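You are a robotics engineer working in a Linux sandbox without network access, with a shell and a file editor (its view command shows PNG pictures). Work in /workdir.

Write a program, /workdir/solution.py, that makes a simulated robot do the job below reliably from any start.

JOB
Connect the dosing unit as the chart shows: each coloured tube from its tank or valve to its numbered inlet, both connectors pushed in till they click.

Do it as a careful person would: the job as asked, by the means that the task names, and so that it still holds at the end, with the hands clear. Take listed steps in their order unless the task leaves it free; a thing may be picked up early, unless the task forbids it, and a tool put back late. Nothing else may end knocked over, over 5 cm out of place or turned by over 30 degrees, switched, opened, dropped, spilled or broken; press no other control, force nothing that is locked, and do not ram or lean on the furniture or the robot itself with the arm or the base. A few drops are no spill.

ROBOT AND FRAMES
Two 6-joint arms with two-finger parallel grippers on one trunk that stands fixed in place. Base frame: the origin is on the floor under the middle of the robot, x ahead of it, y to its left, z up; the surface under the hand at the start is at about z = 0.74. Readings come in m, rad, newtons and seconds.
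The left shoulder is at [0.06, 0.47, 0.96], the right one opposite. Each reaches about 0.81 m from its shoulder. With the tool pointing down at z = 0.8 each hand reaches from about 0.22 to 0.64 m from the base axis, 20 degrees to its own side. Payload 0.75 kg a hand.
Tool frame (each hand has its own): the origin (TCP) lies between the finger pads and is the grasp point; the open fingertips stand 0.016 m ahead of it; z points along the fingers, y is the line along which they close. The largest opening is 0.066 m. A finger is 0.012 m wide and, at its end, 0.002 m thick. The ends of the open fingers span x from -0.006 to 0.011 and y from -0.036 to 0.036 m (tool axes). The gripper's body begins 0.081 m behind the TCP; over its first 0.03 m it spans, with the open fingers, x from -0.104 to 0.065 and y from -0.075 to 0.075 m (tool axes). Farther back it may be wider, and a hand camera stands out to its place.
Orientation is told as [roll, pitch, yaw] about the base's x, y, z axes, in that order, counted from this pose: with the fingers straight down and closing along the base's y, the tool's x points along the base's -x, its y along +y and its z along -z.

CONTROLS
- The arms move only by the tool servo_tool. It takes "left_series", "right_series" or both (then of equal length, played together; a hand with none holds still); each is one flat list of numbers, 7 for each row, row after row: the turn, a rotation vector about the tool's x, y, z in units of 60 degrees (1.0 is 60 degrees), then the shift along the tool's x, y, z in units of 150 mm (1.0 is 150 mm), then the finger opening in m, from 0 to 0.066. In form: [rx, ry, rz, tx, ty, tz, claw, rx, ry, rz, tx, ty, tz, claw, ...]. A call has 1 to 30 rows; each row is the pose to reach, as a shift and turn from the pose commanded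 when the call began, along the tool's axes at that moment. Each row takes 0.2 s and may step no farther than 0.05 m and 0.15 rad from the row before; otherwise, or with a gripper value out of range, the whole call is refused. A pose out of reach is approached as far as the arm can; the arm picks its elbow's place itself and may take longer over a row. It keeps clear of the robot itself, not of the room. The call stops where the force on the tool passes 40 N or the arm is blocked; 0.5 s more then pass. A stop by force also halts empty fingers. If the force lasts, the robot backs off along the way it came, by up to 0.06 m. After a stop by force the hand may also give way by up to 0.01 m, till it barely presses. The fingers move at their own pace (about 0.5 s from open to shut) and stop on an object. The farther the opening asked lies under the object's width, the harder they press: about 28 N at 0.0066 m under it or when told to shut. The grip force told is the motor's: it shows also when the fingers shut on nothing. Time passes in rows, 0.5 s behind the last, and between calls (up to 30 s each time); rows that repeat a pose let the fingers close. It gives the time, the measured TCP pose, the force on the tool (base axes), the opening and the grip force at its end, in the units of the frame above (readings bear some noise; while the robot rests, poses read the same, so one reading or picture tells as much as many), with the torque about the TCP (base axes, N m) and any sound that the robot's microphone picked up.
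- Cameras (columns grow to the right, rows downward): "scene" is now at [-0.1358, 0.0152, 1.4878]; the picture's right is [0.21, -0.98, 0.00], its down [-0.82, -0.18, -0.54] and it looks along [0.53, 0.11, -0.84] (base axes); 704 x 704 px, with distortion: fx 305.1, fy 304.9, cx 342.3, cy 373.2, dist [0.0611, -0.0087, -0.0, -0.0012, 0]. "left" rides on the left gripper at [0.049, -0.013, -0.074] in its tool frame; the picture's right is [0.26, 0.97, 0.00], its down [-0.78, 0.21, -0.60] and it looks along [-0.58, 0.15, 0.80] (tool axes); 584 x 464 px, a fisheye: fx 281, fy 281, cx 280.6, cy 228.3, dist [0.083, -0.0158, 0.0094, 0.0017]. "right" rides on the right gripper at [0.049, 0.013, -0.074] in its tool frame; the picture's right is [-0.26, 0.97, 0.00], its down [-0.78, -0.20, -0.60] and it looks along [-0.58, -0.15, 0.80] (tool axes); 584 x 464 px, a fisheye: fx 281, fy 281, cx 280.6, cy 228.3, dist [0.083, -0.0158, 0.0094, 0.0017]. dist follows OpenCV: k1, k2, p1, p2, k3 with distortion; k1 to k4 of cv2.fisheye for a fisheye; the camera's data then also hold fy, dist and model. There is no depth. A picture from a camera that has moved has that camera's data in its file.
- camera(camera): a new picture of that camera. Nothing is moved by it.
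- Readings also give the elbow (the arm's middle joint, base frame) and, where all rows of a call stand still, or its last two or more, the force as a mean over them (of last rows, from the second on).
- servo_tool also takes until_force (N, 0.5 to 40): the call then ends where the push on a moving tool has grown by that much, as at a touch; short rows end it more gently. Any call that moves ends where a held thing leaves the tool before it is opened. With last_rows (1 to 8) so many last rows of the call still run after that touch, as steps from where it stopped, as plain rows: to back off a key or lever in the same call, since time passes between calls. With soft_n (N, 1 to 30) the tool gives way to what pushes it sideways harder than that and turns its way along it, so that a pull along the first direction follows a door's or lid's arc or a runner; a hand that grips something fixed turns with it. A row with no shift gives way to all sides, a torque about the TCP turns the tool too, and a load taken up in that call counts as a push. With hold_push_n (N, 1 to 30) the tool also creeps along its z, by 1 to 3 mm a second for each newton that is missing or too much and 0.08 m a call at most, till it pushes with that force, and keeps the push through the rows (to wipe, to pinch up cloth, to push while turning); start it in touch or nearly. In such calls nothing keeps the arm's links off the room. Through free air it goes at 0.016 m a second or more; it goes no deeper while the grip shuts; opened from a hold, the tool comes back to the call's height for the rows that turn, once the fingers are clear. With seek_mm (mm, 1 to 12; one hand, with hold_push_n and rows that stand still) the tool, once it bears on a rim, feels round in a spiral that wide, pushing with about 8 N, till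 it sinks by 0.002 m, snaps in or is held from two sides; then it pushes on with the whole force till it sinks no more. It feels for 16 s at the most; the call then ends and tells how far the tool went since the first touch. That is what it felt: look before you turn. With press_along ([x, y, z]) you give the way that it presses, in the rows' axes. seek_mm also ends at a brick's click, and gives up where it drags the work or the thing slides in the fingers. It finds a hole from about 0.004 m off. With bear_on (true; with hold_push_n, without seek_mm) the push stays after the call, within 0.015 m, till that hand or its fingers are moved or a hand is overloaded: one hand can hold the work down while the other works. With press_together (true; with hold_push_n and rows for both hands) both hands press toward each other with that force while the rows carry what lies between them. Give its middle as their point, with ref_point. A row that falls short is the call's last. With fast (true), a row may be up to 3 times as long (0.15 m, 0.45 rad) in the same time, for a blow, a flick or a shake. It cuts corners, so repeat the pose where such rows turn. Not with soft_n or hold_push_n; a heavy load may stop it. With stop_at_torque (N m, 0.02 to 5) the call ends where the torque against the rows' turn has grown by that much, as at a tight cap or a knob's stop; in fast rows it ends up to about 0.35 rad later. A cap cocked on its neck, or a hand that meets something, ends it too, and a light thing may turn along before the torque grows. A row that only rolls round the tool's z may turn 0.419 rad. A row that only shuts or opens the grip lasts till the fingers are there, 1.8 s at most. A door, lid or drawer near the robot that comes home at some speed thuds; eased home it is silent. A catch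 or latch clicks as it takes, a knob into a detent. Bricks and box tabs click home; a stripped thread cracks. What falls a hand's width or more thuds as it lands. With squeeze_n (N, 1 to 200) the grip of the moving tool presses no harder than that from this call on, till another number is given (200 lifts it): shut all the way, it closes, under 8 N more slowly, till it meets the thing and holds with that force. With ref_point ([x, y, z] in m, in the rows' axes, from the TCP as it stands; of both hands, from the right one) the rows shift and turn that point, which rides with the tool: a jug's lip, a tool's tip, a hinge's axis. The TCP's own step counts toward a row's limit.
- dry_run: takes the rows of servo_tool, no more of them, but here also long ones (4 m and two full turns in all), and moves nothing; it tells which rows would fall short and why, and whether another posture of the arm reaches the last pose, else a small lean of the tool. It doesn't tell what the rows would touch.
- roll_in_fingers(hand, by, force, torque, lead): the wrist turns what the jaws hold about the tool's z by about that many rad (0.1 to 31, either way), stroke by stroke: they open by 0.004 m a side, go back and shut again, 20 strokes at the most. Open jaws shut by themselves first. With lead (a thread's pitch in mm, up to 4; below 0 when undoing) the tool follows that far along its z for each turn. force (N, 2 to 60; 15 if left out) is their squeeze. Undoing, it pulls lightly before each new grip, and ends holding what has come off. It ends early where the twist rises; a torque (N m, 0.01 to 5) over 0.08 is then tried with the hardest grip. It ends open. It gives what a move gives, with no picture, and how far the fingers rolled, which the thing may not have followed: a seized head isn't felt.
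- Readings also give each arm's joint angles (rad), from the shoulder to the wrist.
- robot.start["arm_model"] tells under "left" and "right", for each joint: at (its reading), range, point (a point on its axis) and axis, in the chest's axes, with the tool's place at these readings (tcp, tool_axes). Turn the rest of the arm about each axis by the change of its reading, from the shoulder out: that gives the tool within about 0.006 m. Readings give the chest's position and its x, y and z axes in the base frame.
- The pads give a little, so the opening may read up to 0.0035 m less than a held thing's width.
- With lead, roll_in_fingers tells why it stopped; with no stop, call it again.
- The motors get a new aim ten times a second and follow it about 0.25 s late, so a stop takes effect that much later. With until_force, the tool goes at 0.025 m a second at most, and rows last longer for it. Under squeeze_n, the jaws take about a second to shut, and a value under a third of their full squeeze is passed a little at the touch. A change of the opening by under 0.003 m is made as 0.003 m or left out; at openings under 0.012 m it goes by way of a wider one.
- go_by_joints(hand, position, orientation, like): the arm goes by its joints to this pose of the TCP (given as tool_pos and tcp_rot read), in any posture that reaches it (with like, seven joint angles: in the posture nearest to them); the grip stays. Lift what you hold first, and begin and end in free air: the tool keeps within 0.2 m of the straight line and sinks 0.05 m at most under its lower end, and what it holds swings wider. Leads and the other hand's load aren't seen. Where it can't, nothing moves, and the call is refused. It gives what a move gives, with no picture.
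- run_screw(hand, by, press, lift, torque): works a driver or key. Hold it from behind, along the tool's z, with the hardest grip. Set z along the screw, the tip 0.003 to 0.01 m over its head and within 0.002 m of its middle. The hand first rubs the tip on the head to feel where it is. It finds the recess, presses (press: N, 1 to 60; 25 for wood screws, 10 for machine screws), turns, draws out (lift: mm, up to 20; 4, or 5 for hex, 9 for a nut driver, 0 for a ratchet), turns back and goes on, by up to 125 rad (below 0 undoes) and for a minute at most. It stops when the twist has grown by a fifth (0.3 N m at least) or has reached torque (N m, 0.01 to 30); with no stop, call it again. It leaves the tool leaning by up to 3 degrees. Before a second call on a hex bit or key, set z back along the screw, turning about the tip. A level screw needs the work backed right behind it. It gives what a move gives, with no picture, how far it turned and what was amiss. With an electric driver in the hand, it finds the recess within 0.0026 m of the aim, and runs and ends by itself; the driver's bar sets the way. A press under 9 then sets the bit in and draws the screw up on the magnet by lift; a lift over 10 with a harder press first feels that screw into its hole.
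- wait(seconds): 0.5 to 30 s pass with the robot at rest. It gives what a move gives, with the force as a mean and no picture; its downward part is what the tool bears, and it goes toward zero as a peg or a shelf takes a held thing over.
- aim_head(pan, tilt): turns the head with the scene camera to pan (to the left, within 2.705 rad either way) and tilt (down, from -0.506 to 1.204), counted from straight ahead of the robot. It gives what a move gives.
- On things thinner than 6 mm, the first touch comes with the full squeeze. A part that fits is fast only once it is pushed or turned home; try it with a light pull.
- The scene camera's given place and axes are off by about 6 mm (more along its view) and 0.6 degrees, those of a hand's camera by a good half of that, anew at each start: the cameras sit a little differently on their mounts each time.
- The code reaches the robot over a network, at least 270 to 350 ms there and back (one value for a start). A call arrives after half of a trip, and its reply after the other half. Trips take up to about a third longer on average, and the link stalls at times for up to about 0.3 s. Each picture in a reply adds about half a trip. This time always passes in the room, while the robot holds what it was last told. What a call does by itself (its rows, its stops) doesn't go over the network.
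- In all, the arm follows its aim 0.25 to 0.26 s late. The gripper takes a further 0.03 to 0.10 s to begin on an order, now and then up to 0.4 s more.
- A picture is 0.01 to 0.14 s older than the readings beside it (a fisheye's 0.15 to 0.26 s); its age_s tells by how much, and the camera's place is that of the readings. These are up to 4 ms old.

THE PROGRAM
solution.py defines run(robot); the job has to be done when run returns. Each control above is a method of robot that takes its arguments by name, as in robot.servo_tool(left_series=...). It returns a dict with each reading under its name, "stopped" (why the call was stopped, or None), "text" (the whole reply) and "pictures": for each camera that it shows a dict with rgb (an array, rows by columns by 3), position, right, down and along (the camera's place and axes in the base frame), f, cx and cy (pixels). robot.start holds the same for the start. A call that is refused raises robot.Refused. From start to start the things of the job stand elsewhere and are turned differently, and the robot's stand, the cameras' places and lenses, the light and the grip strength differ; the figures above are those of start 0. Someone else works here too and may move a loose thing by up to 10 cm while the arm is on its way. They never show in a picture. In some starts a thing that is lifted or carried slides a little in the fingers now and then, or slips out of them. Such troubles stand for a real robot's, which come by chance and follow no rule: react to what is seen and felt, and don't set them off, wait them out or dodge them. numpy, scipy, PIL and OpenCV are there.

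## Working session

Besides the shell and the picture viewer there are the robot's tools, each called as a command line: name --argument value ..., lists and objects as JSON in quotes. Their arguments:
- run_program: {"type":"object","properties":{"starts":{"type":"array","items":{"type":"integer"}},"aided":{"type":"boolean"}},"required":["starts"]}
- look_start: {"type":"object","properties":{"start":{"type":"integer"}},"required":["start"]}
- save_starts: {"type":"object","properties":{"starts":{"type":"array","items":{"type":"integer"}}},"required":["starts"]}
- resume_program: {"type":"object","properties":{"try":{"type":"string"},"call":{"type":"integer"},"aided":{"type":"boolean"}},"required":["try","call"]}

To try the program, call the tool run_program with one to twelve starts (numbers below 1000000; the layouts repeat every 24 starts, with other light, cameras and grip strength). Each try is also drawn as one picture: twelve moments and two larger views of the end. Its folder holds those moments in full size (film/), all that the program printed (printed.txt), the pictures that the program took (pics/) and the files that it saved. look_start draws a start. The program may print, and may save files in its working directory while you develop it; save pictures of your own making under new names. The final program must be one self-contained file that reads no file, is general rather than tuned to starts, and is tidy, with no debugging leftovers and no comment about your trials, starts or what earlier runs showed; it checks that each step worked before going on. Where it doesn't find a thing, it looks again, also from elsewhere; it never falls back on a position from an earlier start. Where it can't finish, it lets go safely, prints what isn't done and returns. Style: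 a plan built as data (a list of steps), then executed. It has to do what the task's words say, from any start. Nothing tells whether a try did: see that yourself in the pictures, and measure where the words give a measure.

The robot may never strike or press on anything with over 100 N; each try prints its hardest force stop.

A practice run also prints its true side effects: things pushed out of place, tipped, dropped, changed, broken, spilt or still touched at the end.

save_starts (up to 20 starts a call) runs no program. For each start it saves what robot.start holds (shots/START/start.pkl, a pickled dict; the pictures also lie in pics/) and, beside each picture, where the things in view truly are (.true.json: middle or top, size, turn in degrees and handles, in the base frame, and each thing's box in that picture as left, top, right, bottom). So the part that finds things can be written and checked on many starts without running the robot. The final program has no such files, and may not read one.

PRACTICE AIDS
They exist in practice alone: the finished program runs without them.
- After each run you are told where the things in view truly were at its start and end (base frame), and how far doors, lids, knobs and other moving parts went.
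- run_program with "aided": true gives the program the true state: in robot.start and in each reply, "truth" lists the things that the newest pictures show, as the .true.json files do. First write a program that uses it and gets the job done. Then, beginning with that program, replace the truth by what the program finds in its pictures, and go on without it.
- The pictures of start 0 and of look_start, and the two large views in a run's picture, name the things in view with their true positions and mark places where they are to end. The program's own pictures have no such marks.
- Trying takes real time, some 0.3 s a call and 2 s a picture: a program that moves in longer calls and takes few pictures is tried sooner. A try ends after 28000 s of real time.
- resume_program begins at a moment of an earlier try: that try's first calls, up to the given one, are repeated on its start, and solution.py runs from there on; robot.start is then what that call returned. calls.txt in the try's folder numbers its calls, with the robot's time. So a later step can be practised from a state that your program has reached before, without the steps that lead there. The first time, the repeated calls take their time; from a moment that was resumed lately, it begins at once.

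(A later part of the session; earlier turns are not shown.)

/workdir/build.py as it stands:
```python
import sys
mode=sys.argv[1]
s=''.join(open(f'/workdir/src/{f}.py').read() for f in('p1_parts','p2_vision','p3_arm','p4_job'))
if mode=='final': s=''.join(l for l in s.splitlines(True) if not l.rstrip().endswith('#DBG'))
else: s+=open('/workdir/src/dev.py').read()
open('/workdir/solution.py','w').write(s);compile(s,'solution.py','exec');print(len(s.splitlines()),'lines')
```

```bash
cd /workdir; sed -n 1,330p src/p4_job.py
```

```text
# ---------------------------------------------------------------- choosing

PITCHES = (12, 18, 24, 30)
GRASP_LEANS = (0, -10, 10, -20, 20)
PLUG_LEANS = (0, 10, 20, 30)
HOVER = 60 * MM            # how far above a connector the fingers wait
ABOVE = 19 * MM            # and how far to be just clear of it
LANE = 34 * MM             # how far before a port a connector's tip comes down
CRUISE = 40 * MM           # the height at which connectors are carried
STAYS_IN = 8 * MM          # from this depth on a port holds a connector up
NUDGE = 45 * MM            # so far a connector is shifted without lifting it
DETOUR = 1.8               # what it costs to lay a connector down and take it again
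PARTING = 1.5              # what it costs to push hanging tubes out of the fingers' way
GRIP_COSTS = {BARREL: 0.0, COLLAR: 0.4, TUBE: 1.5}
SHIFTS = np.array([(back, sign * aside, 0) for back in (0, -30, -65) for sign in (-1, 1)
                   for aside in (0, 12, 22, 32, 45, 60, 80, 105, 135)]) * MM


@dataclass
class Move:
    """One job for a hand: a connector goes into its port, or to a better place on the table."""
    cost: float
    arm: Arm
    port: str
    connector: Pose
    pitch: float
    grasp_lean: float
    lean: float = 0.0
    at: float = BARREL
    in_port: bool = False
    lay_down: Pose = None
    view: View = None          # the picture from above the connector
    held: Pose = None          # the connector in the tool's frame

    @property
    def colour(self):
        return TUBE_OF[self.port]

    @property
    def grasp_pose(self):
        return gripping(self.connector, self.pitch, self.grasp_lean, self.at)

    def hand_for(self, connector):
        return leaned(connector, self.lean) @ self.held.inverse()

    @property
    def tip(self):
        """The held connector's tip, from the mouth of its port."""
        return (self.arm.hand @ self.held).outward(X * TIP) - PORTS[self.port]


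def cheapest(moves):
    return min(moves, key=lambda move: move.cost)


def stacked(arrays):
    return np.vstack([np.zeros((0, 3)), *arrays])


def depths_of(hand, points):
    """How deep the worst of these points lies between the fingers, and within one of them."""
    points = hand.inward(points)
    return finger_depths(points, NARROW + 4 * MM)[1].max(initial=-1), finger_depths(points, NARROW)[0].max(initial=-1)


def clutter(hand, points):
    """What it costs that the fingers close round these points, land on them or press them aside."""
    def cost(some):
        caught, pressed = depths_of(hand, some)
        return 3 * ramp(caught, -4 * MM, 1 * MM) + 0.8 * ramp(pressed, -4 * MM, 4 * MM)

    hanging = (points[:, 2] > LYING + 12 * MM) & (points[:, 0] < TAIL - SHOULDER)
    return cost(points[~hanging]) + min(cost(points[hanging]), PARTING)


def cover(connector, points):
    """From 0 to 1, how nearly one of these points lies over or under a connector."""
    along, aside, _ = connector.inward(points).T
    return ramp(np.abs(aside[(along > TAIL) & (along < TIP + 4 * MM)]).min(initial=1), 15 * MM, 8 * MM)


def burden(connector, points):
    """How hard these points make it to take a connector."""
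    return cover(connector, points) + min((lean / 18) ** 2 + clutter(gripping(connector, 20, lean), points) for lean in (0, -10, 10))


def legs_towards(port, y):
    """Where a plugged tube will hang whose other end is at this y."""
    span = y - PORTS[port][1]
    bend = np.sign(span) * ramp(abs(span), 0.09, 0.26)
    return stacked([hull_of(seated(port)), *(leg_of(port, bend + doubt) for doubt in (-0.2, 0, 0.2))])


def pushing(arm, port, pitch, setbacks):
    """The cheapest move that pushes a connector home with this arm and pitch."""
    lever = abs(arm.base.outward(arm.model.points[0])[1] - PORTS[port][1])
    tried = sum(0.4 + 0.6 * (move.pitch == pitch) for move in setbacks if (move.port, move.arm) == (port, arm))
    best = Move(np.inf, arm, port, seated(port), pitch, 0, in_port=True)
    for lean in -arm.sign * np.array(PLUG_LEANS):
        cost = (lean / 30) ** 2 + 1.5 * ramp(lever, 0.42, 0.58) + 0.03 * abs(pitch - 20) + tried
        if cost < best.cost:
            cost += 0.6 * max(arm.strain(gripping(seated(port, depth), pitch, lean)) for depth in (HOME_DEPTH, -LANE))
            best = cheapest([best, replace(best, cost=cost, grasp_lean=lean, lean=lean)])
    return best


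class Table:
    """What lies where, and what is best done next."""

    def __init__(self, job, view):
        self.job = job
        self.ways = list(itertools.product(job.arms, PITCHES))
        self.open = {colour: [port for port in ports if port not in job.filled] for colour, ports in CHART.items()}
        self.plugs = stacked(hull_of(seated(port, depth)) for port, depth in job.filled.items())
        self.legs = stacked(trace_leg(view, port) for port in job.filled)
        self.lying = lying_tubes(view, stacked([self.plugs, self.legs]))
        self.loose = {colour: [] for colour in CHART}
        for colour in CHART:
            self.add(colour, [pose for name, pose in job.sighted if name == colour])
            self.add(colour, self.spot(view, colour, 0.74))

    def spot(self, view, colour, least):
        """What looks like loose connectors that are still missing, the likeliest first."""
        if len(self.loose[colour]) >= len(self.open[colour]):
            return []
        for port in set(CHART[colour]) - set(self.open[colour]):
            view.blank(colour, stacked(hull_of(seated(port, depth)) for depth in (HOME_DEPTH, -10 * MM)))
        before = self.job.last_seen[colour]
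        spotted = [(score + 0.2 * any(pose.apart(old)[0] < 20 * MM for old in before), pose)
                   for score, pose in spot_connectors(view, colour, least - 0.2)]
        spotted += [(least + 0.02, old) for old in before if view.shade_at("any", spine_of(old)).mean() > 0.6]
        spotted = [(score - 0.1 * self.tries_at(pose), pose) for score, pose in spotted]
        return [pose for score, pose in sorted(spotted, key=lambda item: -item[0]) if score > least]

    def add(self, colour, poses):
        known = self.loose[colour]
        for pose in poses:
            if len(known) < len(self.open[colour]) and all(pose.apart(other)[0] > 0.02 for other in known):
                known.append(pose)

    def search(self, arm):
        """Adds the missing connectors that a hand's camera shows."""
        view = arm.look()
        for colour in CHART:
            for guess in self.spot(view, colour, 0.45):
                pose, quality = locate_connector(view, colour, [guess], arm.hand, arm.width)
                self.add(colour, [pose] if quality > 0.5 else [])

    def tries_at(self, connector):
        return sum(move.held is None and move.connector.apart(connector)[0] < 15 * MM for move in self.job.setbacks)

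    def others(self, connector):
        return [pose for poses in self.loose.values() for pose in poses if pose is not connector]

    def obstacles(self, connector):
        """Points on all tubes and connectors but this one."""
        along, aside, _ = connector.inward(self.lying).T
        own = (np.abs(along + 15 * MM) < 55 * MM) & (np.abs(aside) < 13 * MM)
        return stacked([self.lying[~own], self.legs, self.plugs, *map(hull_of, self.others(connector))])

    def mate_of(self, connector, port):
        return next((pose for pose in self.loose[TUBE_OF[port]] if pose is not connector), None)

    def new_legs(self, connector, port):
        """Where this connector's tube will hang once it is in the port."""
        other, mate = PARTNER[port], self.mate_of(connector, port)
        if mate is not None:
            return legs_towards(port, mate.pos[1])
        return stacked([legs_towards(port, PORTS[other][1]), legs_towards(other, PORTS[port][1])])

    def urgency(self, connector, port):
        """Low for a connector that lies free and whose tube will not hang over others."""
        legs, mate = self.new_legs(connector, port), self.mate_of(connector, port)
        cost = (0.4 * burden(connector, self.obstacles(connector)) + self.tries_at(connector)
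                + sum(min(burden(pose, legs), DETOUR + burden(pose, self.obstacles(pose))) for pose in self.others(connector))
                + 0.5 * sum(move.port == port and move.held is not None for move in self.job.setbacks))
        if mate is not None:
            roots = [pose.outward(-X * 0.15)[1] for pose in (connector, mate)]
            crossed = (roots[0] - roots[1]) * (PORTS[port] - PORTS[PARTNER[port]])[1] < 0
            cost += 0.2 + 6 * crossed + 3 * abs(connector.pos[1] - PORTS[port][1])
        return cost

    def taking(self, move, obstacles):
        """This move with the cost and the lean of its best grasp."""
        best = replace(move, cost=np.inf)
        for lean in GRASP_LEANS:
            hand = replace(move, grasp_lean=lean).grasp_pose
            cost = (lean / 18) ** 2 + clutter(hand, obstacles) + GRIP_COSTS[move.at]
            if cost < best.cost and max(depths_of(hand, self.plugs)) < 1.5 * MM:
                cost += max(move.arm.strain(hand), move.arm.strain(withdrawn(hand, HOVER)))
                best = cheapest([best, replace(move, cost=cost, grasp_lean=lean)])
        return best

    def best_move(self, connector, port, shun=None):
        """The best way to bring a connector to its port; with points to shun, to a place clear of them."""
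        obstacles = self.obstacles(connector)
        pushes = [pushing(arm, port, pitch, self.job.setbacks) for arm, pitch in self.ways]

        def plugging(pose, points):
            takes = [self.taking(replace(push, connector=pose, in_port=False), points) for push in pushes]
            return cheapest(replace(take, cost=take.cost + push.cost) for take, push in zip(takes, pushes))

        best = plugging(connector, obstacles)
        if shun is not None:
            best = replace(best, cost=np.inf)
        if best.cost < DETOUR + cheapest(pushes).cost or self.job.detours.count(TUBE_OF[port]) >= 4:
            return best
        takes = [self.taking(Move(0, arm, port, connector, pitch, 0, at=at), obstacles)
                 for arm, pitch in self.ways for at in GRIP_COSTS]
        around = obstacles if shun is None else stacked([obstacles, shun])
        root = connector.outward(-X * 0.2)
        places = np.unique(np.minimum(connector.pos + SHIFTS, (-0.06, 1, 1)) * (1, 1, 0) + Z * LYING, axis=0)
        spots = [pointing(place, unit((place - root) * (1, 1, 0) + X * 0.1)) for place in places]
        detours = [(DETOUR + 5 * spot.apart(connector)[0] + 2 * cover(spot, around), spot) for spot in spots]
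        for detour, spot in sorted(detours, key=lambda item: item[0] + burden(item[1], around)):
            if detour + burden(spot, around) + cheapest(takes).cost + cheapest(pushes).cost > best.cost:
                break
            onward = plugging(spot, around).cost
            for take in takes:
                cost = detour + take.cost + onward
                if cost < best.cost:
                    cost += take.arm.strain(replace(take, connector=spot).grasp_pose)
                    best = cheapest([best, replace(take, cost=cost, lay_down=spot, lean=take.grasp_lean)])
        return best

    def moves(self):
        """What can be done, the best first."""
        filled, setbacks = self.job.filled, self.job.setbacks
        ports = [port for port in PORTS if sum(move.port == port for move in setbacks) < 8]
        for port in ports:
            if filled.get(port, HOME_DEPTH) < HOME_DEPTH:
                push = cheapest(pushing(arm, port, pitch, setbacks) for arm, pitch in self.ways)
                yield replace(push, connector=seated(port, filled[port]))
        tasks = sorted(((connector, port) for port in ports if port not in filled for connector in self.loose[TUBE_OF[port]]),
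                       key=lambda task: self.urgency(*task))
        for connector, port in tasks:
            move, legs = self.best_move(connector, port), self.new_legs(connector, port)
            if move.cost < np.inf and move.lay_down is None:
                for other, its_port in tasks:
                    if other is not connector and burden(other, legs) > DETOUR + burden(other, self.obstacles(other)):
                        yield self.best_move(other, its_port, legs)
            yield move

    def next_move(self):
        return next((move for move in self.moves() if move.cost < np.inf), None)


# ---------------------------------------------------------------- steps with one connector

FIT_BIAS = 0.9 * MM        # a connector looks this much farther off than it is
TOUCH = 12.0               # N; beyond this the fingertips rest on something
# The force of each push (N), and the radius on which the connector is worked round meanwhile.
PUSHES = [*[(force, 0.0) for force in (0, 0, 2, 4, 6.5, 9, 11.5, 14, 16, 18)],
          (18, 1 * MM), (19, 2 * MM), (21, 2 * MM), (23, 3 * MM)]


class Rethink(Exception):
    """A connector does not lie as the move supposed."""


def hover(move):
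    arm = move.arm
    over = withdrawn(move.grasp_pose, HOVER)
    if arm.hand.apart(over)[0] > 0.1:
        arm.swing(arm.joints_for(over.shifted(Z * 0.04), arm.parked_q), NARROW)
    arm.travel(over, opening=NARROW)


def sight(move, view):
    """Looks for the connector near its supposed place, and for its barrel's colour if it is half hidden."""
    arm, expected = move.arm, move.connector
    spotted = [] if move.in_port else spot_connectors(view, move.colour, 0.5)
    guesses = [pose for _, pose in spotted if pose.apart(expected)[0] < 0.03][:1] + [expected]
    pose, quality = locate_connector(view, move.colour, guesses, arm.hand, arm.width)
    dbg("sight", move, pose or expected, quality, view)  #DBG
    if quality < 0.4:
        raise Setback(f"the {move.colour} connector is not where it was seen")
    move.connector = pose


def find_again(move):
    arm, expected = move.arm, move.connector
    move.view = arm.look()
    sight(move, move.view)
    moved = np.greater(move.connector.apart(expected), (15 * MM, 0.25)).any()
    if not move.in_port and (moved or arm.strain(move.grasp_pose) == np.inf):
        raise Rethink


def part_tubes(move):
    """Where tubes hang in the way, the fingers go down shut through a gap, to open below them."""
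    arm, view, hand = move.arm, move.view, move.grasp_pose
    line = hand.outward(PAD - Z * np.arange(12, 60)[:, None] * MM)
    crossing = line[np.abs(line[:, 2] - sag(TAIL - SHOULDER - line[:, 0])).argmin()]
    offsets = np.arange(-24, 25) * MM
    points = crossing + offsets[:, None, None] * hand.rot[:, 1] + np.arange(-6, 7, 2)[:, None] * MM * move.connector.rot[:, 0]
    view.blank(move.colour, stacked(hull_of(move.connector.nudged(np.r_[-back, 0, 0, 0, 0, 0])) for back in (0, 0.03)))
    blocked = sum(view.shade_at(colour, points) for colour in CHART).mean(1)
    dbg_print("   blocked", "".join(str(min(9, int(b * 10))) for b in blocked))  #DBG
    if blocked[np.abs(offsets) < NARROW / 2 + 4 * MM].sum() > 2:
        risk = ndimage.gaussian_filter1d(blocked, 3.5) + 4 * np.abs(offsets) + (np.abs(offsets) > NARROW / 2)
        entry = hand.shifted(offsets[risk.argmin()] * hand.rot[:, 1])
        dbg_print("  !! heard 0 PART %d" % (offsets[risk.argmin()] * 1e3))  #DBG
        arm.travel(withdrawn(entry, HOVER), opening=SHUT, stride=5 * MM)
        arm.travel(withdrawn(entry, ABOVE), stride=8 * MM)
        arm.travel(withdrawn(hand, ABOVE), stride=5 * MM)
        arm.grip(NARROW)


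def grasp(move):
    arm = move.arm
    spread = (4 * MM, 4 * MM, 2 * MM, 0.08, 0.12)
    for height in (ABOVE, 0, 0, 0):
        arm.creep(withdrawn(move.grasp_pose, height))
        view = arm.look()
        pose, quality = fit_connector(view, move.colour, move.connector, spread, arm.hand, arm.width)
        dbg("sight", move, pose, quality, view)  #DBG
        if quality < 0.4:
            sight(move, view)
        else:
            move.connector = pointing(pose.pos, pose.rot[:, 0])
        miss = arm.hand.inward(move.grasp_pose.outward(PAD)) - PAD
        if height == 0 and abs(miss[1]) > 6 * MM:
            arm.creep(withdrawn(arm.hand, ABOVE))
        elif (np.abs(miss) < np.array([3, 2.5, 1.8]) * MM).all() or (height == 0 and arm.force[2] > TOUCH):
            break
    lying = arm.hand.inverse() @ move.connector
    move.held = in_fingers(lying.pos, lying.rot[:, 0])
```

```bash
cd /workdir; sed -n 331,620p src/p4_job.py
```

```text
    arm.trail = TRAIL
    arm.grip(SHUT)
    dbg_print("   grasp miss", miss * 1e3, arm.width)  #DBG
    check_grip(move)


def check_grip(move):
    least, most = GRIP_WIDTHS[move.at]
    if not least < move.arm.width < most:
        raise Setback(f"the fingers do not hold the {move.colour} connector")


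def watch_held(move):
    """Measures how the connector sits in the fingers, and where the hand is."""
    arm = move.arm
    check_grip(move)
    view = arm.picture()
    spread = (1.5 * MM, 0.7 * MM, 1.2 * MM, 0.04, 0.025)
    fits = []
    for slide, tilt in itertools.product((0, -6, 6, -12, 12), (0, -0.2, 0.2)):
        guess = arm.hand @ move.held.nudged(np.array([slide * MM, 0, 0, 0, tilt, 0]))
        fits.append(fit_connector(view, move.colour, guess, spread, arm.hand, arm.width))
        if fits[0][1] > 0.7:
            break
    (pose, quality), guess = max(fits, key=lambda fit: fit[1]), arm.hand @ move.held
    for _ in range(4):
        if pose.apart(guess)[1] > 0.04:
            guess, (pose, quality) = pose, fit_connector(view, move.colour, pose, spread, arm.hand, arm.width)
    if quality < 0.45:
        raise Setback(f"the {move.colour} connector does not show in the fingers")
    move.held = arm.hand.inverse() @ pose.shifted(FIT_BIAS * unit(view.pose.pos - pose.pos))
    arm.learn(view, find_marks(view, 4, marks_beside(view.pose.pos, pose)))
    dbg("held", move, arm.hand @ move.held, quality, view)  #DBG
    if move.held.rot[2, 0] < 0 or arm.strain(move.hand_for(seated(move.port, STAYS_IN + 3 * MM))) == np.inf:
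        raise Setback(f"the {move.colour} connector has shifted too far in the fingers")


def fly(arm, goal):
    """Takes what is held up, and over the tubes to a place above the goal."""
    def aloft(hand):
        return withdrawn(hand, max(0.0, CRUISE - hand.outward(PAD)[2]) / -hand.rot[2, 2])

    arm.travel(aloft(arm.hand), aloft(goal), stride=0.02)


def carry(move):
    if move.lay_down is None or move.connector.apart(move.lay_down)[0] > NUDGE:
        fly(move.arm, move.hand_for(move.lay_down or seated(move.port, -LANE)))
    check_grip(move)


def align(move):
    arm = move.arm
    for gap in (LANE, 20 * MM, 10 * MM):
        arm.creep(move.hand_for(seated(move.port, -gap)))
        watch_held(move)
    for gap in (5, 2, 1):
        arm.creep(move.hand_for(seated(move.port, -gap * MM)))
        dbg_print("   tip", move.tip * 1e3)  #DBG
        if gap < 5 and np.linalg.norm(move.tip[1:]) < 0.8 * MM:
            break
    dbg_look(move)  #DBG


def push(move):
    """Pushes ever harder along the port's axis, at last working round it. Tells if it clicked."""
    arm, aside = move.arm, np.zeros(3)
    arm.heard = ""
    for force, radius in PUSHES:
        tip = move.tip
        aside = np.clip(aside - np.clip(tip / MM, -1.5, 1.5), -2.5, 2.5) * (0, 1, 1)
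        goal = seated(move.port, tip[0] + 1.5 * MM)
        angles = np.arange(13) * np.pi / 4 if radius else []
        offsets = [0 * X] + [radius * (Y * np.cos(angle) + Z * np.sin(angle)) for angle in angles]
        arm.press([move.hand_for(goal.shifted(offset)) for offset in offsets], goal.outward(X * SHOULDER), X * force + aside)
        dbg_print("   push", force, radius * 1e3, aside[1:], "tip", move.tip * 1e3, arm.heard)  #DBG
        if arm.clicked or (force > 6 and move.tip[0] < 2 * MM) or move.tip[0] > HOME_DEPTH + 5 * MM:
            break
    arm.relax()
    return arm.clicked


def insert(move):
    """Pushes the connector home. One that sticks part way in is left there for a fresh grip."""
    for attempt in range(3):
        if push(move):
            return
        if attempt == 2 or (move.tip[0] > STAYS_IN and (attempt or not move.in_port)):
            raise Setback(f"the {move.colour} connector does not click into {move.port}")
        move.arm.travel(move.hand_for(seated(move.port, -LANE - 8 * MM)), stride=8 * MM)
        align(move)


def lay_down(move):
    move.arm.travel(withdrawn(move.hand_for(move.lay_down), 8 * MM), stride=0.012)
    move.arm.creep(move.hand_for(move.lay_down.shifted(Z * 1.5 * MM)))


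def let_go(move):
    move.arm.grip(NARROW)
    move.arm.travel(withdrawn(move.arm.hand, 45 * MM), stride=0.015)


def put_back(move):
    """After a setback: leaves what is held in its port, or else takes it back to where it lay."""
    arm = move.arm
    arm.relax()
    if move.held is None or arm.width < 1.5 * MM or move.tip[0] > STAYS_IN:
        return
    if move.tip[0] > -LANE and abs(move.tip[2]) < 15 * MM:
        arm.travel(arm.hand.shifted(-X * (LANE + move.tip[0])), stride=8 * MM)
    place = pointing((-0.1, PORTS[move.port][1], LYING), X) if move.in_port else move.connector
    goal = withdrawn(replace(move, connector=place).grasp_pose, 5 * MM)
    if np.linalg.norm((goal.outward(PAD) - arm.hand.outward(PAD))[:2]) > NUDGE:
        fly(arm, goal)
    arm.travel(goal, stride=0.012)


def depth_in(port, arm):
    """How deep a connector is seen to be in a port: 0 if the port shows empty, None if nothing is sure."""
    view = arm.look()
    if any(mark.port == port for mark, _ in view.found):
        return 0.0
    spread = (4 * MM, 0.5 * MM, 0.5 * MM, 0.03, 0.02)
    pose, quality = max((fit_connector(view, TUBE_OF[port], seated(port, depth), spread, arm.hand, arm.width)
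                         for depth in (HOME_DEPTH, 11 * MM, 6 * MM)), key=lambda fit: fit[1])
    dbg("seat", Move(0, arm, port, pose, 0, 0), pose, quality, view)  #DBG
    return pose.outward(X * TIP)[0] + FIT_BIAS if quality > 0.6 else None


PLUG_IN = [hover, find_again, part_tubes, grasp, carry, align, insert, let_go]
PUSH_HOME = [hover, find_again, grasp, insert, let_go]
MOVE_OVER = [hover, find_again, part_tubes, grasp, carry, lay_down, let_go]
GIVE_UP = [put_back, let_go]


# ---------------------------------------------------------------- the whole job

HEAD_AIMS = [(0.0, 0.85), (0.0, 0.7), (0.2, 1.0), (-0.2, 1.0)]
# Poses of the left hand, mirrored for the right: place in the base frame, then heading, pitch and lean.
LOOKOUTS = [((0.42, 0.10, 0.89), (0, 35, 0)), ((0.42, 0.10, 0.88), (30, 35, 0)), ((0.43, 0.06, 0.86), (0, 35, -20)),
            ((0.44, 0.20, 0.87), (0, 25, 0)), ((0.39, 0.18, 0.92), (-15, 25, 0))]
SEARCH_POSES = [((x, y, 0.9), (0, 5, 0)) for x in (0.41, 0.3) for y in (0.08, 0.22, 0.36)]


class Job:
    def __init__(self, robot):
        self.robot = robot
        self.arms = [Arm(robot, side) for side in ("left", "right")]
        self.base = None
        self.filled = {}           # the ports that hold a connector, and how deep
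        self.sighted = []          # connectors measured from close by since anything was last touched
        self.last_seen = {colour: [] for colour in CHART}
        self.setbacks = []
        self.detours = []

    def park(self, but=None):
        for arm in self.arms:
            if arm is not but:
                arm.park()

    def scene(self):
        self.park()
        view = View(self.robot.camera(camera="scene")["pictures"]["scene"])
        view.pose = view.told if self.base is None else self.base @ view.told
        return view

    def find_unit(self):
        for pan, tilt in HEAD_AIMS:
            self.robot.aim_head(pan=pan, tilt=tilt)
            self.base = locate_unit(self.scene())
            if self.base is not None:
                break
        else:
            raise Setback("the dosing unit is not to be seen")
        level = pointing(np.zeros(3), unit(self.base.rot[:, 0] * (1, 1, 0)))
        origin = self.base.inverse().pos * (1, 1, 0) + Z * (TABLE_IN_BASE - TABLE)
        for arm in self.arms:
            arm.base = level.shifted(-level.rot @ origin)

    def calibrate(self, arm):
        views = []
        for lookout in LOOKOUTS:
            arm.take_post(*lookout)
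            view = arm.look(margin=7) if views else arm.recognise()
            views += [view] if view else []
            dbg_print(arm.side, view and len(view.found))  #DBG
        if not views:
            raise Setback(f"the {arm.side} camera does not find the dosing unit")
        arm.learn_mount(views)
        dbg_print(arm.side, "mount", (arm.mount_at(arm.state).pos - arm.told_mount.pos) * 1e3, np.degrees(arm.state[OFFSETS]))  #DBG
        arm.park()

    def choose(self):
        """Looks the table over, if need be from close by, and gives the next move or None."""
        view = self.scene()
        self.filled = {port: depth for port, depth in self.filled.items()
                       if view.shade_at("any", spine_of(seated(port, depth))).mean() > 0.3}
        table = Table(self, view)
        move = table.next_move()
        for arm, post in itertools.product(self.arms, SEARCH_POSES):
            if move is None and len(self.filled) < len(PORTS):
                self.park(but=arm)
                arm.take_post(*post)
                table.search(arm)
                move = table.next_move()
        dbg_table(table, move)  #DBG
        self.last_seen = table.loose
        return move

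    def inspect(self, port, arm):
        depth = depth_in(port, arm)
        if depth == 0:
            self.filled.pop(port, None)
        elif depth is not None:
            self.filled[port] = HOME_DEPTH if depth > HOME_DEPTH - 2.2 * MM else depth

    def inspect_all(self):
        for port in PORTS:
            move = cheapest(pushing(arm, port, pitch, ()) for arm in self.arms for pitch in PITCHES)
            self.park(but=move.arm)
            with contextlib.suppress(Setback):
                hover(move)
            self.inspect(port, move.arm)

    def carry_out(self, move):
        self.park(but=move.arm)
        planned = move.connector
        others = [(colour, pose) for colour, pose in self.sighted if pose is not planned]
        self.last_seen[move.colour] = [pose for pose in self.last_seen[move.colour] if pose is not planned]
        self.sighted = []
        try:
            for step in MOVE_OVER if move.lay_down else PUSH_HOME if move.in_port else PLUG_IN:
                step(move)
            if move.lay_down:
                self.detours.append(move.colour)
            else:
                self.filled[move.port] = HOME_DEPTH
        except Rethink:
            self.sighted = [(move.colour, move.connector), *others]
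            dbg_print("  !! SETBACK RETHINK")  #DBG
            return
        except Setback as setback:
            print(f"Setback: {setback}.")
            dbg_print("  !! SETBACK", setback)  #DBG
            self.setbacks.append(move)
            for step in GIVE_UP:
                with contextlib.suppress(Setback):
                    step(move)
        if move.lay_down is None:
            self.inspect(move.port, move.arm)

    def connect_all(self):
        inspected = False
        for _ in range(60):
            dbg_snapshot(self)  #DBG
            try:
                move = self.choose()
                if move:
                    self.carry_out(move)
                elif inspected:
                    return
                else:
                    self.inspect_all()
                inspected = move is None
            except Setback as setback:
                print(f"Setback: {setback}.")


def run(robot):
    job = Job(robot)
    dbg_job(job)  #DBG
    plan = [(job.find_unit,), *[(job.calibrate, arm) for arm in job.arms], (job.connect_all,)]
    try:
        for action, *arguments in plan:
            action(*arguments)
    except Setback as setback:
        print(f"Stopped: {setback}.")
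    with contextlib.suppress(Setback):
        job.park()
    for port in PORTS:
        if job.filled.get(port) != HOME_DEPTH:
            print(f"Not done: the {TUBE_OF[port]} tube is not clicked into {port}.")
```

```bash
cd /workdir; python build.py dev; cat sm.py; cat scenes.py; cat rl.py; cat replan.py
```

```text
1588 lines
import sys,glob,re
# compact summary of debug.txt: one line per move
for d in sys.argv[1:]:
  for f in sorted(glob.glob(f'runs/{d}*/debug.txt')):
    print('#####',f);line=''
    for l in open(f):
        l=l.rstrip()
        if l.startswith('== call'):
            if line: print(line)
            line='@'+l.split()[2]
        elif l.startswith('== MOVE'):
            line+=l[7:]+' |'
        elif 'push' in l and ('snap' in l): line+=' snap@'+'/'.join(l.split()[1:3]).replace('/0.0','')
        elif '!! heard' in l and 'snap' not in l: line+=' <'+' '.join(l.split()[2:])+'>'
        elif '!! stopped' in l: line+=' <STOP '+l.split()[2]+' '+re.sub(r'.*hand\): ','',l)[:42]+'>'
        elif 'SETBACK' in l: line+='' if 'stopped in' in l else ' <'+l.split('SETBACK')[1].replace(' the ','').replace(' connector','')[:40]+'>'
        elif 'push 0 0.0' in l and not line.endswith(' p'): line+=' p'
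        elif ' seat ' in l and (float(l.split()[2][1:])<.8 or abs(float(re.search(r'at \[\s*(\S+)',l)[1])+13.6)>1.2): line+=' seat:'+l.split()[2]+'/'+re.search(r'at \[\s*(\S+)',l)[1]
    print(line)
from rl import *
import sys
# scenes.py run call call ... : rectified top view of the scene pictures at these calls
L=load(sys.argv[1]);sc=[i+1 for i,e in enumerate(L['log']) if e[0]=='camera' and e[1]['camera']=='scene']
base=Pose(*list(L['snaps'].values())[0]['base'][1:]);ims=[]
for n in map(int,sys.argv[2:]):
    n=min(sc,key=lambda k:abs(k-n));v=view_of(L,n);v.pose=base@v.told
    x,y=np.meshgrid(np.arange(.06,-.30,-.001),np.arange(.44,-.40,-.001),indexing='ij')
    im=sample(v.rgb,v.project(np.stack([x,y,np.full_like(x,-.02)],-1)));im=(255*(im/255)**.8).astype(np.uint8);cv2.putText(im,str(n),(5,20),0,.7,(255,255,0),2);ims.append(im)
sheet(ims,2)
from lib import *
from PIL import Image
import glob,os
def load(run):
    d=glob.glob(f'/workdir/runs/{run}*')[0];L=pickle.load(open(d+'/log.pkl','rb'));L['dir']=d
    cams=[i+1 for i,e in enumerate(L['log']) if e[0]=='camera'];fs=sorted((f for f in glob.glob(d+'/pics/*.png') if not os.path.basename(f).startswith('000')),key=lambda f:int(os.path.basename(f).split('_')[0]))
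    L['file']=dict(zip(cams,fs[-len(cams):]));return L
def view_of(L,n,white=None):
    name,kw,e=L['log'][n-1];c=kw['camera'];p=dict(e['pictures'][c]);p['rgb']=np.array(Image.open(L['file'][n]).convert('RGB'));return View(p,white)
def fit_view(L,f):
    v=view_of(L,f['n'],f['white']);v.pose=Pose(*f['cam']);return v
def crop(v,pose,size=150,z=3,pts=None,label=''):
    im=cv2.resize((255*(v.rgb/255)**.8).astype(np.uint8),None,fx=z,fy=z,interpolation=cv2.INTER_CUBIC)
    if pts is None: pts=v.project(pose.outward(outline(pose.inward(v.pose.pos))[0]))
    for u in pts: cv2.circle(im,tuple(int(x) for x in u*z+z/2),1,(0,255,0),-1)
    c=(v.project(pose.pos)*z).astype(int);im=np.pad(im,((600,600),(600,600),(0,0)));h=size*z//2;c=np.clip(c+600,h,[im.shape[1]-h,im.shape[0]-h])
    im=im[c[1]-h:c[1]+h,c[0]-h:c[0]+h].copy();cv2.putText(im,label,(5,20),0,.6,(255,255,0),2);return im
def sheet(ims,cols,out='v/a.png'):
    ims=list(ims)+[ims[0]*0]*(-len(ims)%cols)
    Image.fromarray(np.vstack([np.hstack(ims[i:i+cols]) for i in range(0,len(ims),cols)])).save(out)
from rl import *
import sys,time
exec(open('/workdir/src/dev.py').read().split('_run = run')[0])
class R: pass
def job_at(L,n): return restore(R(),L,L['snaps'][n])
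def scene_after(L,n,job):
    k=min(i+1 for i,e in enumerate(L['log']) if e[0]=='camera' and e[1]['camera']=='scene' and i+1>n)
    v=view_of(L,k);v.pose=job.base@v.told;return k,v
if __name__=='__main__':
  L=load(sys.argv[1])
  mem=None
  for n in L['snaps']:
    job=job_at(L,n);k,v=scene_after(L,n,job)
    if len(sys.argv)>2 and str(k) not in sys.argv[2:]: continue
    job.last_seen=mem or job.last_seen;t0=time.time();t=Table(job,v);mem=t.loose;D['n']=k;D['out']=[];dbg_table(t,t.next_move());print(k,D['out'][0].split('loose')[1] if len(sys.argv)>2 else '',*[o[8:] for o in D['out'][1:]],'%.1fs'%(time.time()-t0))
```

run_program --starts '[25,28,37,38,40,41,42,43]' --aided true

```text
start 25: the program ran to its end; ended at 662 s after 424 calls; force stops 0; side effects: none; picture: runs/023_start25/film.png
truly, at the start (base frame, m): green tube middle [0.336, -0.211, 0.745]; green connector middle [0.467, -0.215, 0.748], turned -104.0 degrees; green connector middle [0.453, -0.272, 0.748], turned -104.0 degrees; pink tube middle [0.307, 0.223, 0.743]; pink connector middle [0.44, 0.212, 0.748], turned -110.0 degrees; pink connector middle [0.415, 0.145, 0.748], turned -110.0 degrees; blue tube middle [0.263, 0.354, 0.743]; blue connector middle [0.394, 0.328, 0.748], turned -117.0 degrees; blue connector middle [0.361, 0.264, 0.748], turned -117.0 degrees; yellow tube middle [0.334, -0.125, 0.745]; yellow connector middle [0.454, -0.063, 0.748], turned -76.0 degrees; yellow connector middle [0.465, -0.135, 0.748], turned -80.0 degrees; purple tube middle [0.283, 0.057, 0.743]; purple connector middle [0.416, 0.068, 0.748], turned -101.0 degrees; purple connector middle [0.402, -0.003, 0.748], turned -101.0 degrees; cup peg middle [0.416, -0.431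, 0.792], turned -90.0 degrees
truly, at the end (base frame, m): green tube middle [0.398, -0.123, 0.762]; green connector middle [0.513, -0.037, 0.786], turned -90.0 degrees; green connector middle [0.513, -0.247, 0.786], turned -90.0 degrees; pink tube middle [0.4, 0.132, 0.764]; pink connector middle [0.513, 0.255, 0.786], turned -90.0 degrees; pink connector middle [0.513, 0.005, 0.786], turned -90.0 degrees; blue tube middle [0.4, 0.212, 0.762]; blue connector middle [0.513, 0.335, 0.786], turned -89.0 degrees; blue connector middle [0.513, 0.089, 0.786], turned -90.0 degrees; yellow tube middle [0.397, -0.077, 0.765]; yellow connector middle [0.513, 0.046, 0.786], turned -89.0 degrees; yellow connector middle [0.513, -0.16, 0.786], turned -90.0 degrees; purple tube middle [0.4, 0.051, 0.762]; purple connector middle [0.513, 0.168, 0.786], turned -90.0 degrees; purple connector middle [0.512, -0.079, 0.786], turned -91.0 degrees; cup peg middle [0.416, -0.431, 0.792], turned -90.0 degrees
Setback: the yellow connector is not where it was seen.
END calls 424 t 661.1 cpu 33.135846734

start 28: the program ran to its end; ended at 1008 s after 683 calls; force stops 0; side effects: none; picture: runs/023_start28/film.png
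truly, at the start (base frame, m): green tube middle [0.326, -0.393, 0.743]; green connector middle [0.414, -0.293, 0.748], turned -57.0 degrees; green connector middle [0.453, -0.353, 0.748], turned -57.0 degrees; pink tube middle [0.305, 0.075, 0.743]; pink connector middle [0.438, 0.082, 0.748], turned -103.0 degrees; pink connector middle [0.422, 0.011, 0.748], turned -103.0 degrees; blue tube middle [0.313, 0.251, 0.743]; blue connector middle [0.446, 0.261, 0.748], turned -102.0 degrees; blue connector middle [0.431, 0.19, 0.748], turned -102.0 degrees; yellow tube middle [0.312, -0.151, 0.745]; yellow connector middle [0.445, -0.164, 0.748], turned -111.0 degrees; yellow connector middle [0.418, -0.231, 0.748], turned -112.0 degrees; purple tube middle [0.324, -0.08, 0.745]; purple connector middle [0.449, -0.045, 0.748], turned -90.0 degrees; purple connector middle [0.454, -0.115, 0.749], turned -90.0 degrees
truly, at the end (base frame, m): green tube middle [0.395, -0.24, 0.762]; green connector middle [0.513, -0.137, 0.786], turned -90.0 degrees; green connector middle [0.513, -0.347, 0.786], turned -90.0 degrees; pink tube middle [0.405, 0.018, 0.764]; pink connector middle [0.513, 0.155, 0.786], turned -90.0 degrees; pink connector middle [0.513, -0.095, 0.786], turned -90.0 degrees; blue tube middle [0.399, 0.112, 0.763]; blue connector middle [0.513, 0.235, 0.786], turned -90.0 degrees; blue connector middle [0.513, -0.011, 0.786], turned -91.0 degrees; yellow tube middle [0.394, -0.159, 0.762]; yellow connector middle [0.513, -0.053, 0.786], turned -90.0 degrees; yellow connector middle [0.513, -0.26, 0.786], turned -90.0 degrees; purple tube middle [0.399, -0.056, 0.764]; purple connector middle [0.513, 0.068, 0.786], turned -89.0 degrees; purple connector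 middle [0.513, -0.179, 0.786], turned -91.0 degrees; push cap middle [0.306, 0.43, 0.758], turned -90.0 degrees
Setback: the pink connector does not click into inlet 3.
Setback: the pink connector does not click into inlet 3.
Setback: the pink connector does not click into inlet 3.
Setback: the pink connector does not click into inlet 3.
END calls 683 t 1007.6 cpu 41.697545484

start 37: the program ran to its end; ended at 651 s after 431 calls; force stops 0; side effects: none; picture: runs/023_start37/film.png
truly, at the start (base frame, m): green tube middle [0.349, -0.25, 0.743]; green connector middle [0.475, -0.209, 0.748], turned -88.0 degrees; green connector middle [0.478, -0.281, 0.748], turned -88.0 degrees; pink tube middle [0.343, 0.13, 0.747]; pink connector middle [0.458, 0.198, 0.748], turned -75.0 degrees; pink connector middle [0.475, 0.128, 0.749], turned -77.0 degrees; blue tube middle [0.332, 0.304, 0.743]; blue connector middle [0.459, 0.348, 0.748], turned -87.0 degrees; blue connector middle [0.463, 0.276, 0.748], turned -87.0 degrees; yellow tube middle [0.282, -0.103, 0.743]; yellow connector middle [0.413, -0.081, 0.748], turned -96.0 degrees; yellow connector middle [0.405, -0.153, 0.748], turned -96.0 degrees; purple tube middle [0.339, 0.102, 0.743]; purple connector middle [0.471, 0.079, 0.748], turned -116.0 degrees; purple connector middle [0.438, 0.014, 0.748], turned -115.0 degrees; cup peg middle [0.416, -0.431, 0.792], turned -90.0 degrees
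truly, at the end (base frame, m): green tube middle [0.394, -0.143, 0.764]; green connector middle [0.513, -0.037, 0.786], turned -89.0 degrees; green connector middle [0.513, -0.247, 0.786], turned -90.0 degrees; pink tube middle [0.4, 0.132, 0.771]; pink connector middle [0.513, 0.005, 0.786], turned 90.0 degrees; pink connector middle [0.513, 0.255, 0.786], turned 90.0 degrees; blue tube middle [0.4, 0.212, 0.763]; blue connector middle [0.513, 0.335, 0.786], turned -89.0 degrees; blue connector middle [0.513, 0.089, 0.786], turned -90.0 degrees; yellow tube middle [0.394, -0.056, 0.763]; yellow connector middle [0.513, 0.047, 0.786], turned -90.0 degrees; yellow connector middle [0.513, -0.16, 0.786], turned -90.0 degrees; purple tube middle [0.4, 0.043, 0.762]; purple connector middle [0.512, 0.168, 0.786], turned -90.0 degrees; purple connector middle [0.513, -0.079, 0.786], turned -90.0 degrees; cup peg middle [0.416, -0.431, 0.792], turned -90.0 degrees
END calls 431 t 650.2 cpu 31.612281059

start 38: the program ran to its end; ended at 935 s after 626 calls; force stops 0; side effects: none; picture: runs/023_start38/film.png
truly, at the start (base frame, m): green tube middle [0.308, -0.272, 0.743]; green connector middle [0.431, -0.221, 0.748], turned -83.0 degrees; green connector middle [0.439, -0.293, 0.748], turned -83.0 degrees; pink tube middle [0.333, 0.085, 0.743]; pink connector middle [0.416, 0.189, 0.748], turned -55.0 degrees; pink connector middle [0.458, 0.13, 0.748], turned -55.0 degrees; blue tube middle [0.276, 0.312, 0.743]; blue connector middle [0.407, 0.339, 0.748], turned -94.0 degrees; blue connector middle [0.402, 0.268, 0.748], turned -94.0 degrees; yellow tube middle [0.348, -0.104, 0.743]; yellow connector middle [0.48, -0.085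, 0.748], turned -97.0 degrees; yellow connector middle [0.471, -0.156, 0.748], turned -97.0 degrees; purple tube middle [0.28, 0.045, 0.745]; purple connector middle [0.413, 0.054, 0.748], turned -100.0 degrees; purple connector middle [0.398, -0.015, 0.748], turned -102.0 degrees; cup peg middle [0.416, -0.431, 0.792], turned -90.0 degrees
truly, at the end (base frame, m): green tube middle [0.395, -0.145, 0.761]; green connector middle [0.513, -0.037, 0.786], turned -89.0 degrees; green connector middle [0.513, -0.247, 0.786], turned -90.0 degrees; pink tube middle [0.431, 0.131, 0.791]; pink connector middle [0.513, 0.255, 0.786], turned -90.0 degrees; pink connector middle [0.512, 0.005, 0.786], turned -90.0 degrees; blue tube middle [0.401, 0.219, 0.762]; blue connector middle [0.513, 0.335, 0.786], turned -90.0 degrees; blue connector middle [0.513, 0.089, 0.786], turned -90.0 degrees; yellow tube middle [0.433, 0.006, 0.777]; yellow connector middle [0.511, 0.047, 0.786], turned -90.0 degrees; yellow connector middle [0.513, -0.159, 0.786], turned -91.0 degrees; purple tube middle [0.401, 0.036, 0.764]; purple connector middle [0.513, 0.168, 0.786], turned -89.0 degrees; purple connector middle [0.513, -0.079, 0.786], turned -90.0 degrees; cup peg middle [0.416, -0.431, 0.792], turned -90.0 degrees
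Setback: the yellow connector does not click into inlet 2.
Setback: the purple connector does not click into GLASS CLEANER.
Setback: the purple connector has shifted too far in the fingers.
Setback: the purple connector does not click into GLASS CLEANER.
END calls 626 t 933.9 cpu 43.856865163

start 40: the program ran to its end; ended at 674 s after 468 calls; force stops 0; side effects: none; picture: runs/023_start40/film.png
truly, at the start (base frame, m): green tube middle [0.321, -0.21, 0.743]; green connector middle [0.453, -0.196, 0.748], turned -100.0 degrees; green connector middle [0.441, -0.267, 0.748], turned -100.0 degrees; pink tube middle [0.307, 0.098, 0.745]; pink connector middle [0.407, 0.188, 0.748], turned -64.0 degrees; pink connector middle [0.435, 0.124, 0.748], turned -63.0 degrees; blue tube middle [0.294, 0.275, 0.743]; blue connector middle [0.411, 0.339, 0.748], turned -77.0 degrees; blue connector middle [0.427, 0.269, 0.748], turned -77.0 degrees; yellow tube middle [0.292, -0.043, 0.745]; yellow connector middle [0.414, -0.05, 0.748], turned -111.0 degrees; yellow connector middle [0.414, -0.115, 0.748], turned -108.0 degrees; purple tube middle [0.292, 0.047, 0.745]; purple connector middle [0.429, 0.054, 0.749], turned -102.0 degrees; purple connector middle [0.407, -0.006, 0.748], turned -99.0 degrees; cup peg middle [0.416, -0.431, 0.792], turned -90.0 degrees
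truly, at the end (base frame, m): green tube middle [0.394, -0.142, 0.765]; green connector middle [0.513, -0.037, 0.786], turned -90.0 degrees; green connector middle [0.513, -0.247, 0.786], turned -90.0 degrees; pink tube middle [0.4, 0.132, 0.762]; pink connector middle [0.513, 0.255, 0.786], turned -90.0 degrees; pink connector middle [0.513, 0.006, 0.786], turned -91.0 degrees; blue tube middle [0.399, 0.213, 0.764]; blue connector middle [0.513, 0.335, 0.786], turned -90.0 degrees; blue connector middle [0.513, 0.089, 0.786], turned -90.0 degrees; yellow tube middle [0.394, -0.056, 0.763]; yellow connector middle [0.513, 0.047, 0.786], turned -91.0 degrees; yellow connector middle [0.513, -0.16, 0.786], turned -90.0 degrees; purple tube middle [0.4, 0.045, 0.763]; purple connector middle [0.513, 0.168, 0.786], turned -90.0 degrees; purple connector middle [0.513, -0.079, 0.786], turned -90.0 degrees; cup peg middle [0.416, -0.431, 0.792], turned -90.0 degrees
Setback: the left arm stopped in row 6 (left hand): the held thing left the tool.
Setback: the yellow connector does not show in the fingers.
END calls 468 t 673.6 cpu 35.419918021

start 41: the program ran to its end; ended at 612 s after 411 calls; force stops 0; side effects: none; picture: runs/023_start41/film.png
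truly, at the start (base frame, m): green tube middle [0.312, -0.22, 0.743]; green connector middle [0.445, -0.222, 0.748], turned -107.0 degrees; green connector middle [0.424, -0.291, 0.748], turned -107.0 degrees; pink tube middle [0.304, 0.151, 0.743]; pink connector middle [0.424, 0.21, 0.748], turned -80.0 degrees; pink connector middle [0.437, 0.139, 0.748], turned -80.0 degrees; blue tube middle [0.301, 0.292, 0.743]; blue connector middle [0.427, 0.336, 0.748], turned -86.0 degrees; blue connector middle [0.431, 0.264, 0.748], turned -86.0 degrees; yellow tube middle [0.302, -0.049, 0.746]; yellow connector middle [0.433, -0.058, 0.749], turned -111.0 degrees; yellow connector middle [0.411, -0.128, 0.748], turned -109.0 degrees; purple tube middle [0.295, 0.019, 0.743]; purple connector middle [0.412, 0.081, 0.748], turned -78.0 degrees; purple connector middle [0.429, 0.011, 0.748], turned -79.0 degrees; cup peg middle [0.416, -0.431, 0.792], turned -90.0 degrees
truly, at the end (base frame, m): green tube middle [0.394, -0.143, 0.764]; green connector middle [0.513, -0.037, 0.786], turned -89.0 degrees; green connector middle [0.513, -0.247, 0.786], turned -90.0 degrees; pink tube middle [0.405, 0.147, 0.764]; pink connector middle [0.513, 0.255, 0.786], turned -90.0 degrees; pink connector middle [0.513, 0.005, 0.786], turned -91.0 degrees; blue tube middle [0.404, 0.193, 0.767]; blue connector middle [0.513, 0.335, 0.786], turned -89.0 degrees; blue connector middle [0.513, 0.089, 0.786], turned -90.0 degrees; yellow tube middle [0.394, -0.056, 0.763]; yellow connector middle [0.513, 0.047, 0.786], turned -90.0 degrees; yellow connector middle [0.512, -0.16, 0.786], turned -90.0 degrees; purple tube middle [0.399, 0.044, 0.765]; purple connector middle [0.513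, 0.168, 0.786], turned -90.0 degrees; purple connector middle [0.513, -0.079, 0.786], turned -90.0 degrees; cup peg middle [0.416, -0.431, 0.792], turned -90.0 degrees
END calls 411 t 611.8 cpu 29.17266023

start 42: the program ran to its end; ended at 551 s after 387 calls; force stops 0; side effects: none; picture: runs/023_start42/film.png
truly, at the start (base frame, m): green tube middle [0.344, -0.251, 0.743]; green connector middle [0.474, -0.225, 0.748], turned -95.0 degrees; green connector middle [0.468, -0.297, 0.748], turned -95.0 degrees; pink tube middle [0.266, 0.15, 0.743]; pink connector middle [0.396, 0.179, 0.748], turned -93.0 degrees; pink connector middle [0.392, 0.107, 0.748], turned -93.0 degrees; blue tube middle [0.337, 0.402, 0.743]; blue connector middle [0.466, 0.367, 0.748], turned -121.0 degrees; blue connector middle [0.429, 0.305, 0.748], turned -121.0 degrees; yellow tube middle [0.295, -0.121, 0.743]; yellow connector middle [0.418, -0.07, 0.748], turned -83.0 degrees; yellow connector middle [0.426, -0.142, 0.748], turned -83.0 degrees; purple tube middle [0.32, 0.034, 0.743]; purple connector middle [0.451, 0.056, 0.748], turned -96.0 degrees; purple connector middle [0.443, -0.015, 0.748], turned -96.0 degrees; return spring middle [0.386, 0.51, 0.751], turned -90.0 degrees
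truly, at the end (base frame, m): green tube middle [0.394, -0.142, 0.764]; green connector middle [0.513, -0.037, 0.786], turned -90.0 degrees; green connector middle [0.513, -0.247, 0.786], turned -90.0 degrees; pink tube middle [0.4, 0.13, 0.764]; pink connector middle [0.512, 0.255, 0.786], turned -89.0 degrees; pink connector middle [0.513, 0.005, 0.786], turned -90.0 degrees; blue tube middle [0.399, 0.21, 0.766]; blue connector middle [0.513, 0.335, 0.786], turned -89.0 degrees; blue connector middle [0.513, 0.089, 0.786], turned -90.0 degrees; yellow tube middle [0.394, -0.058, 0.762]; yellow connector middle [0.513, 0.047, 0.786], turned -90.0 degrees; yellow connector middle [0.513, -0.16, 0.786], turned -90.0 degrees; purple tube middle [0.399, 0.044, 0.764]; purple connector middle [0.513, 0.168, 0.786], turned -89.0 degrees; purple connector middle [0.513, -0.079, 0.786], turned -91.0 degrees; cup peg middle [0.416, -0.431, 0.792], turned -90.0 degrees
END calls 387 t 549.9 cpu 22.78667755

start 43: the program ran to its end; ended at 755 s after 519 calls; force stops 1, the hardest at 40 N; side effects: none; picture: runs/023_start43/film.png
truly, at the start (base frame, m): green tube middle [0.346, -0.256, 0.743]; green connector middle [0.47, -0.206, 0.748], turned -84.0 degrees; green connector middle [0.478, -0.278, 0.748], turned -84.0 degrees; pink tube middle [0.278, 0.116, 0.743]; pink connector middle [0.382, 0.199, 0.748], turned -67.0 degrees; pink connector middle [0.41, 0.132, 0.748], turned -67.0 degrees; blue tube middle [0.33, 0.325, 0.743]; blue connector middle [0.452, 0.378, 0.748], turned -82.0 degrees; blue connector middle [0.462, 0.307, 0.748], turned -82.0 degrees; yellow tube middle [0.299, -0.07, 0.746]; yellow connector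 middle [0.433, -0.07, 0.748], turned -106.0 degrees; yellow connector middle [0.414, -0.133, 0.748], turned -103.0 degrees; purple tube middle [0.276, 0.003, 0.743]; purple connector middle [0.393, 0.068, 0.748], turned -76.0 degrees; purple connector middle [0.404, 0.009, 0.748], turned -71.0 degrees; return spring middle [0.386, 0.51, 0.751], turned -90.0 degrees
truly, at the end (base frame, m): green tube middle [0.394, -0.142, 0.763]; green connector middle [0.513, -0.037, 0.786], turned -90.0 degrees; green connector middle [0.513, -0.247, 0.786], turned -90.0 degrees; pink tube middle [0.401, 0.129, 0.764]; pink connector middle [0.513, 0.255, 0.786], turned -90.0 degrees; pink connector middle [0.513, 0.005, 0.786], turned -90.0 degrees; blue tube middle [0.4, 0.212, 0.764]; blue connector middle [0.513, 0.335, 0.786], turned -89.0 degrees; blue connector middle [0.513, 0.089, 0.786], turned -90.0 degrees; yellow tube middle [0.394, -0.059, 0.763]; yellow connector middle [0.513, 0.047, 0.786], turned -90.0 degrees; yellow connector middle [0.513, -0.16, 0.786], turned -90.0 degrees; purple tube middle [0.405, 0.035, 0.766]; purple connector middle [0.511, 0.168, 0.786], turned -90.0 degrees; purple connector middle [0.513, -0.079, 0.786], turned -90.0 degrees; cup peg middle [0.416, -0.431, 0.792], turned -90.0 degrees
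Setback: the right arm stopped in row 7 (right hand): the held thing left the tool.
Setback: the left arm stopped in row 4 (left hand): the force on the tool passed its limit at 40 N (the readings are from after the stop).
END calls 519 t 754.1 cpu 34.125892517
```

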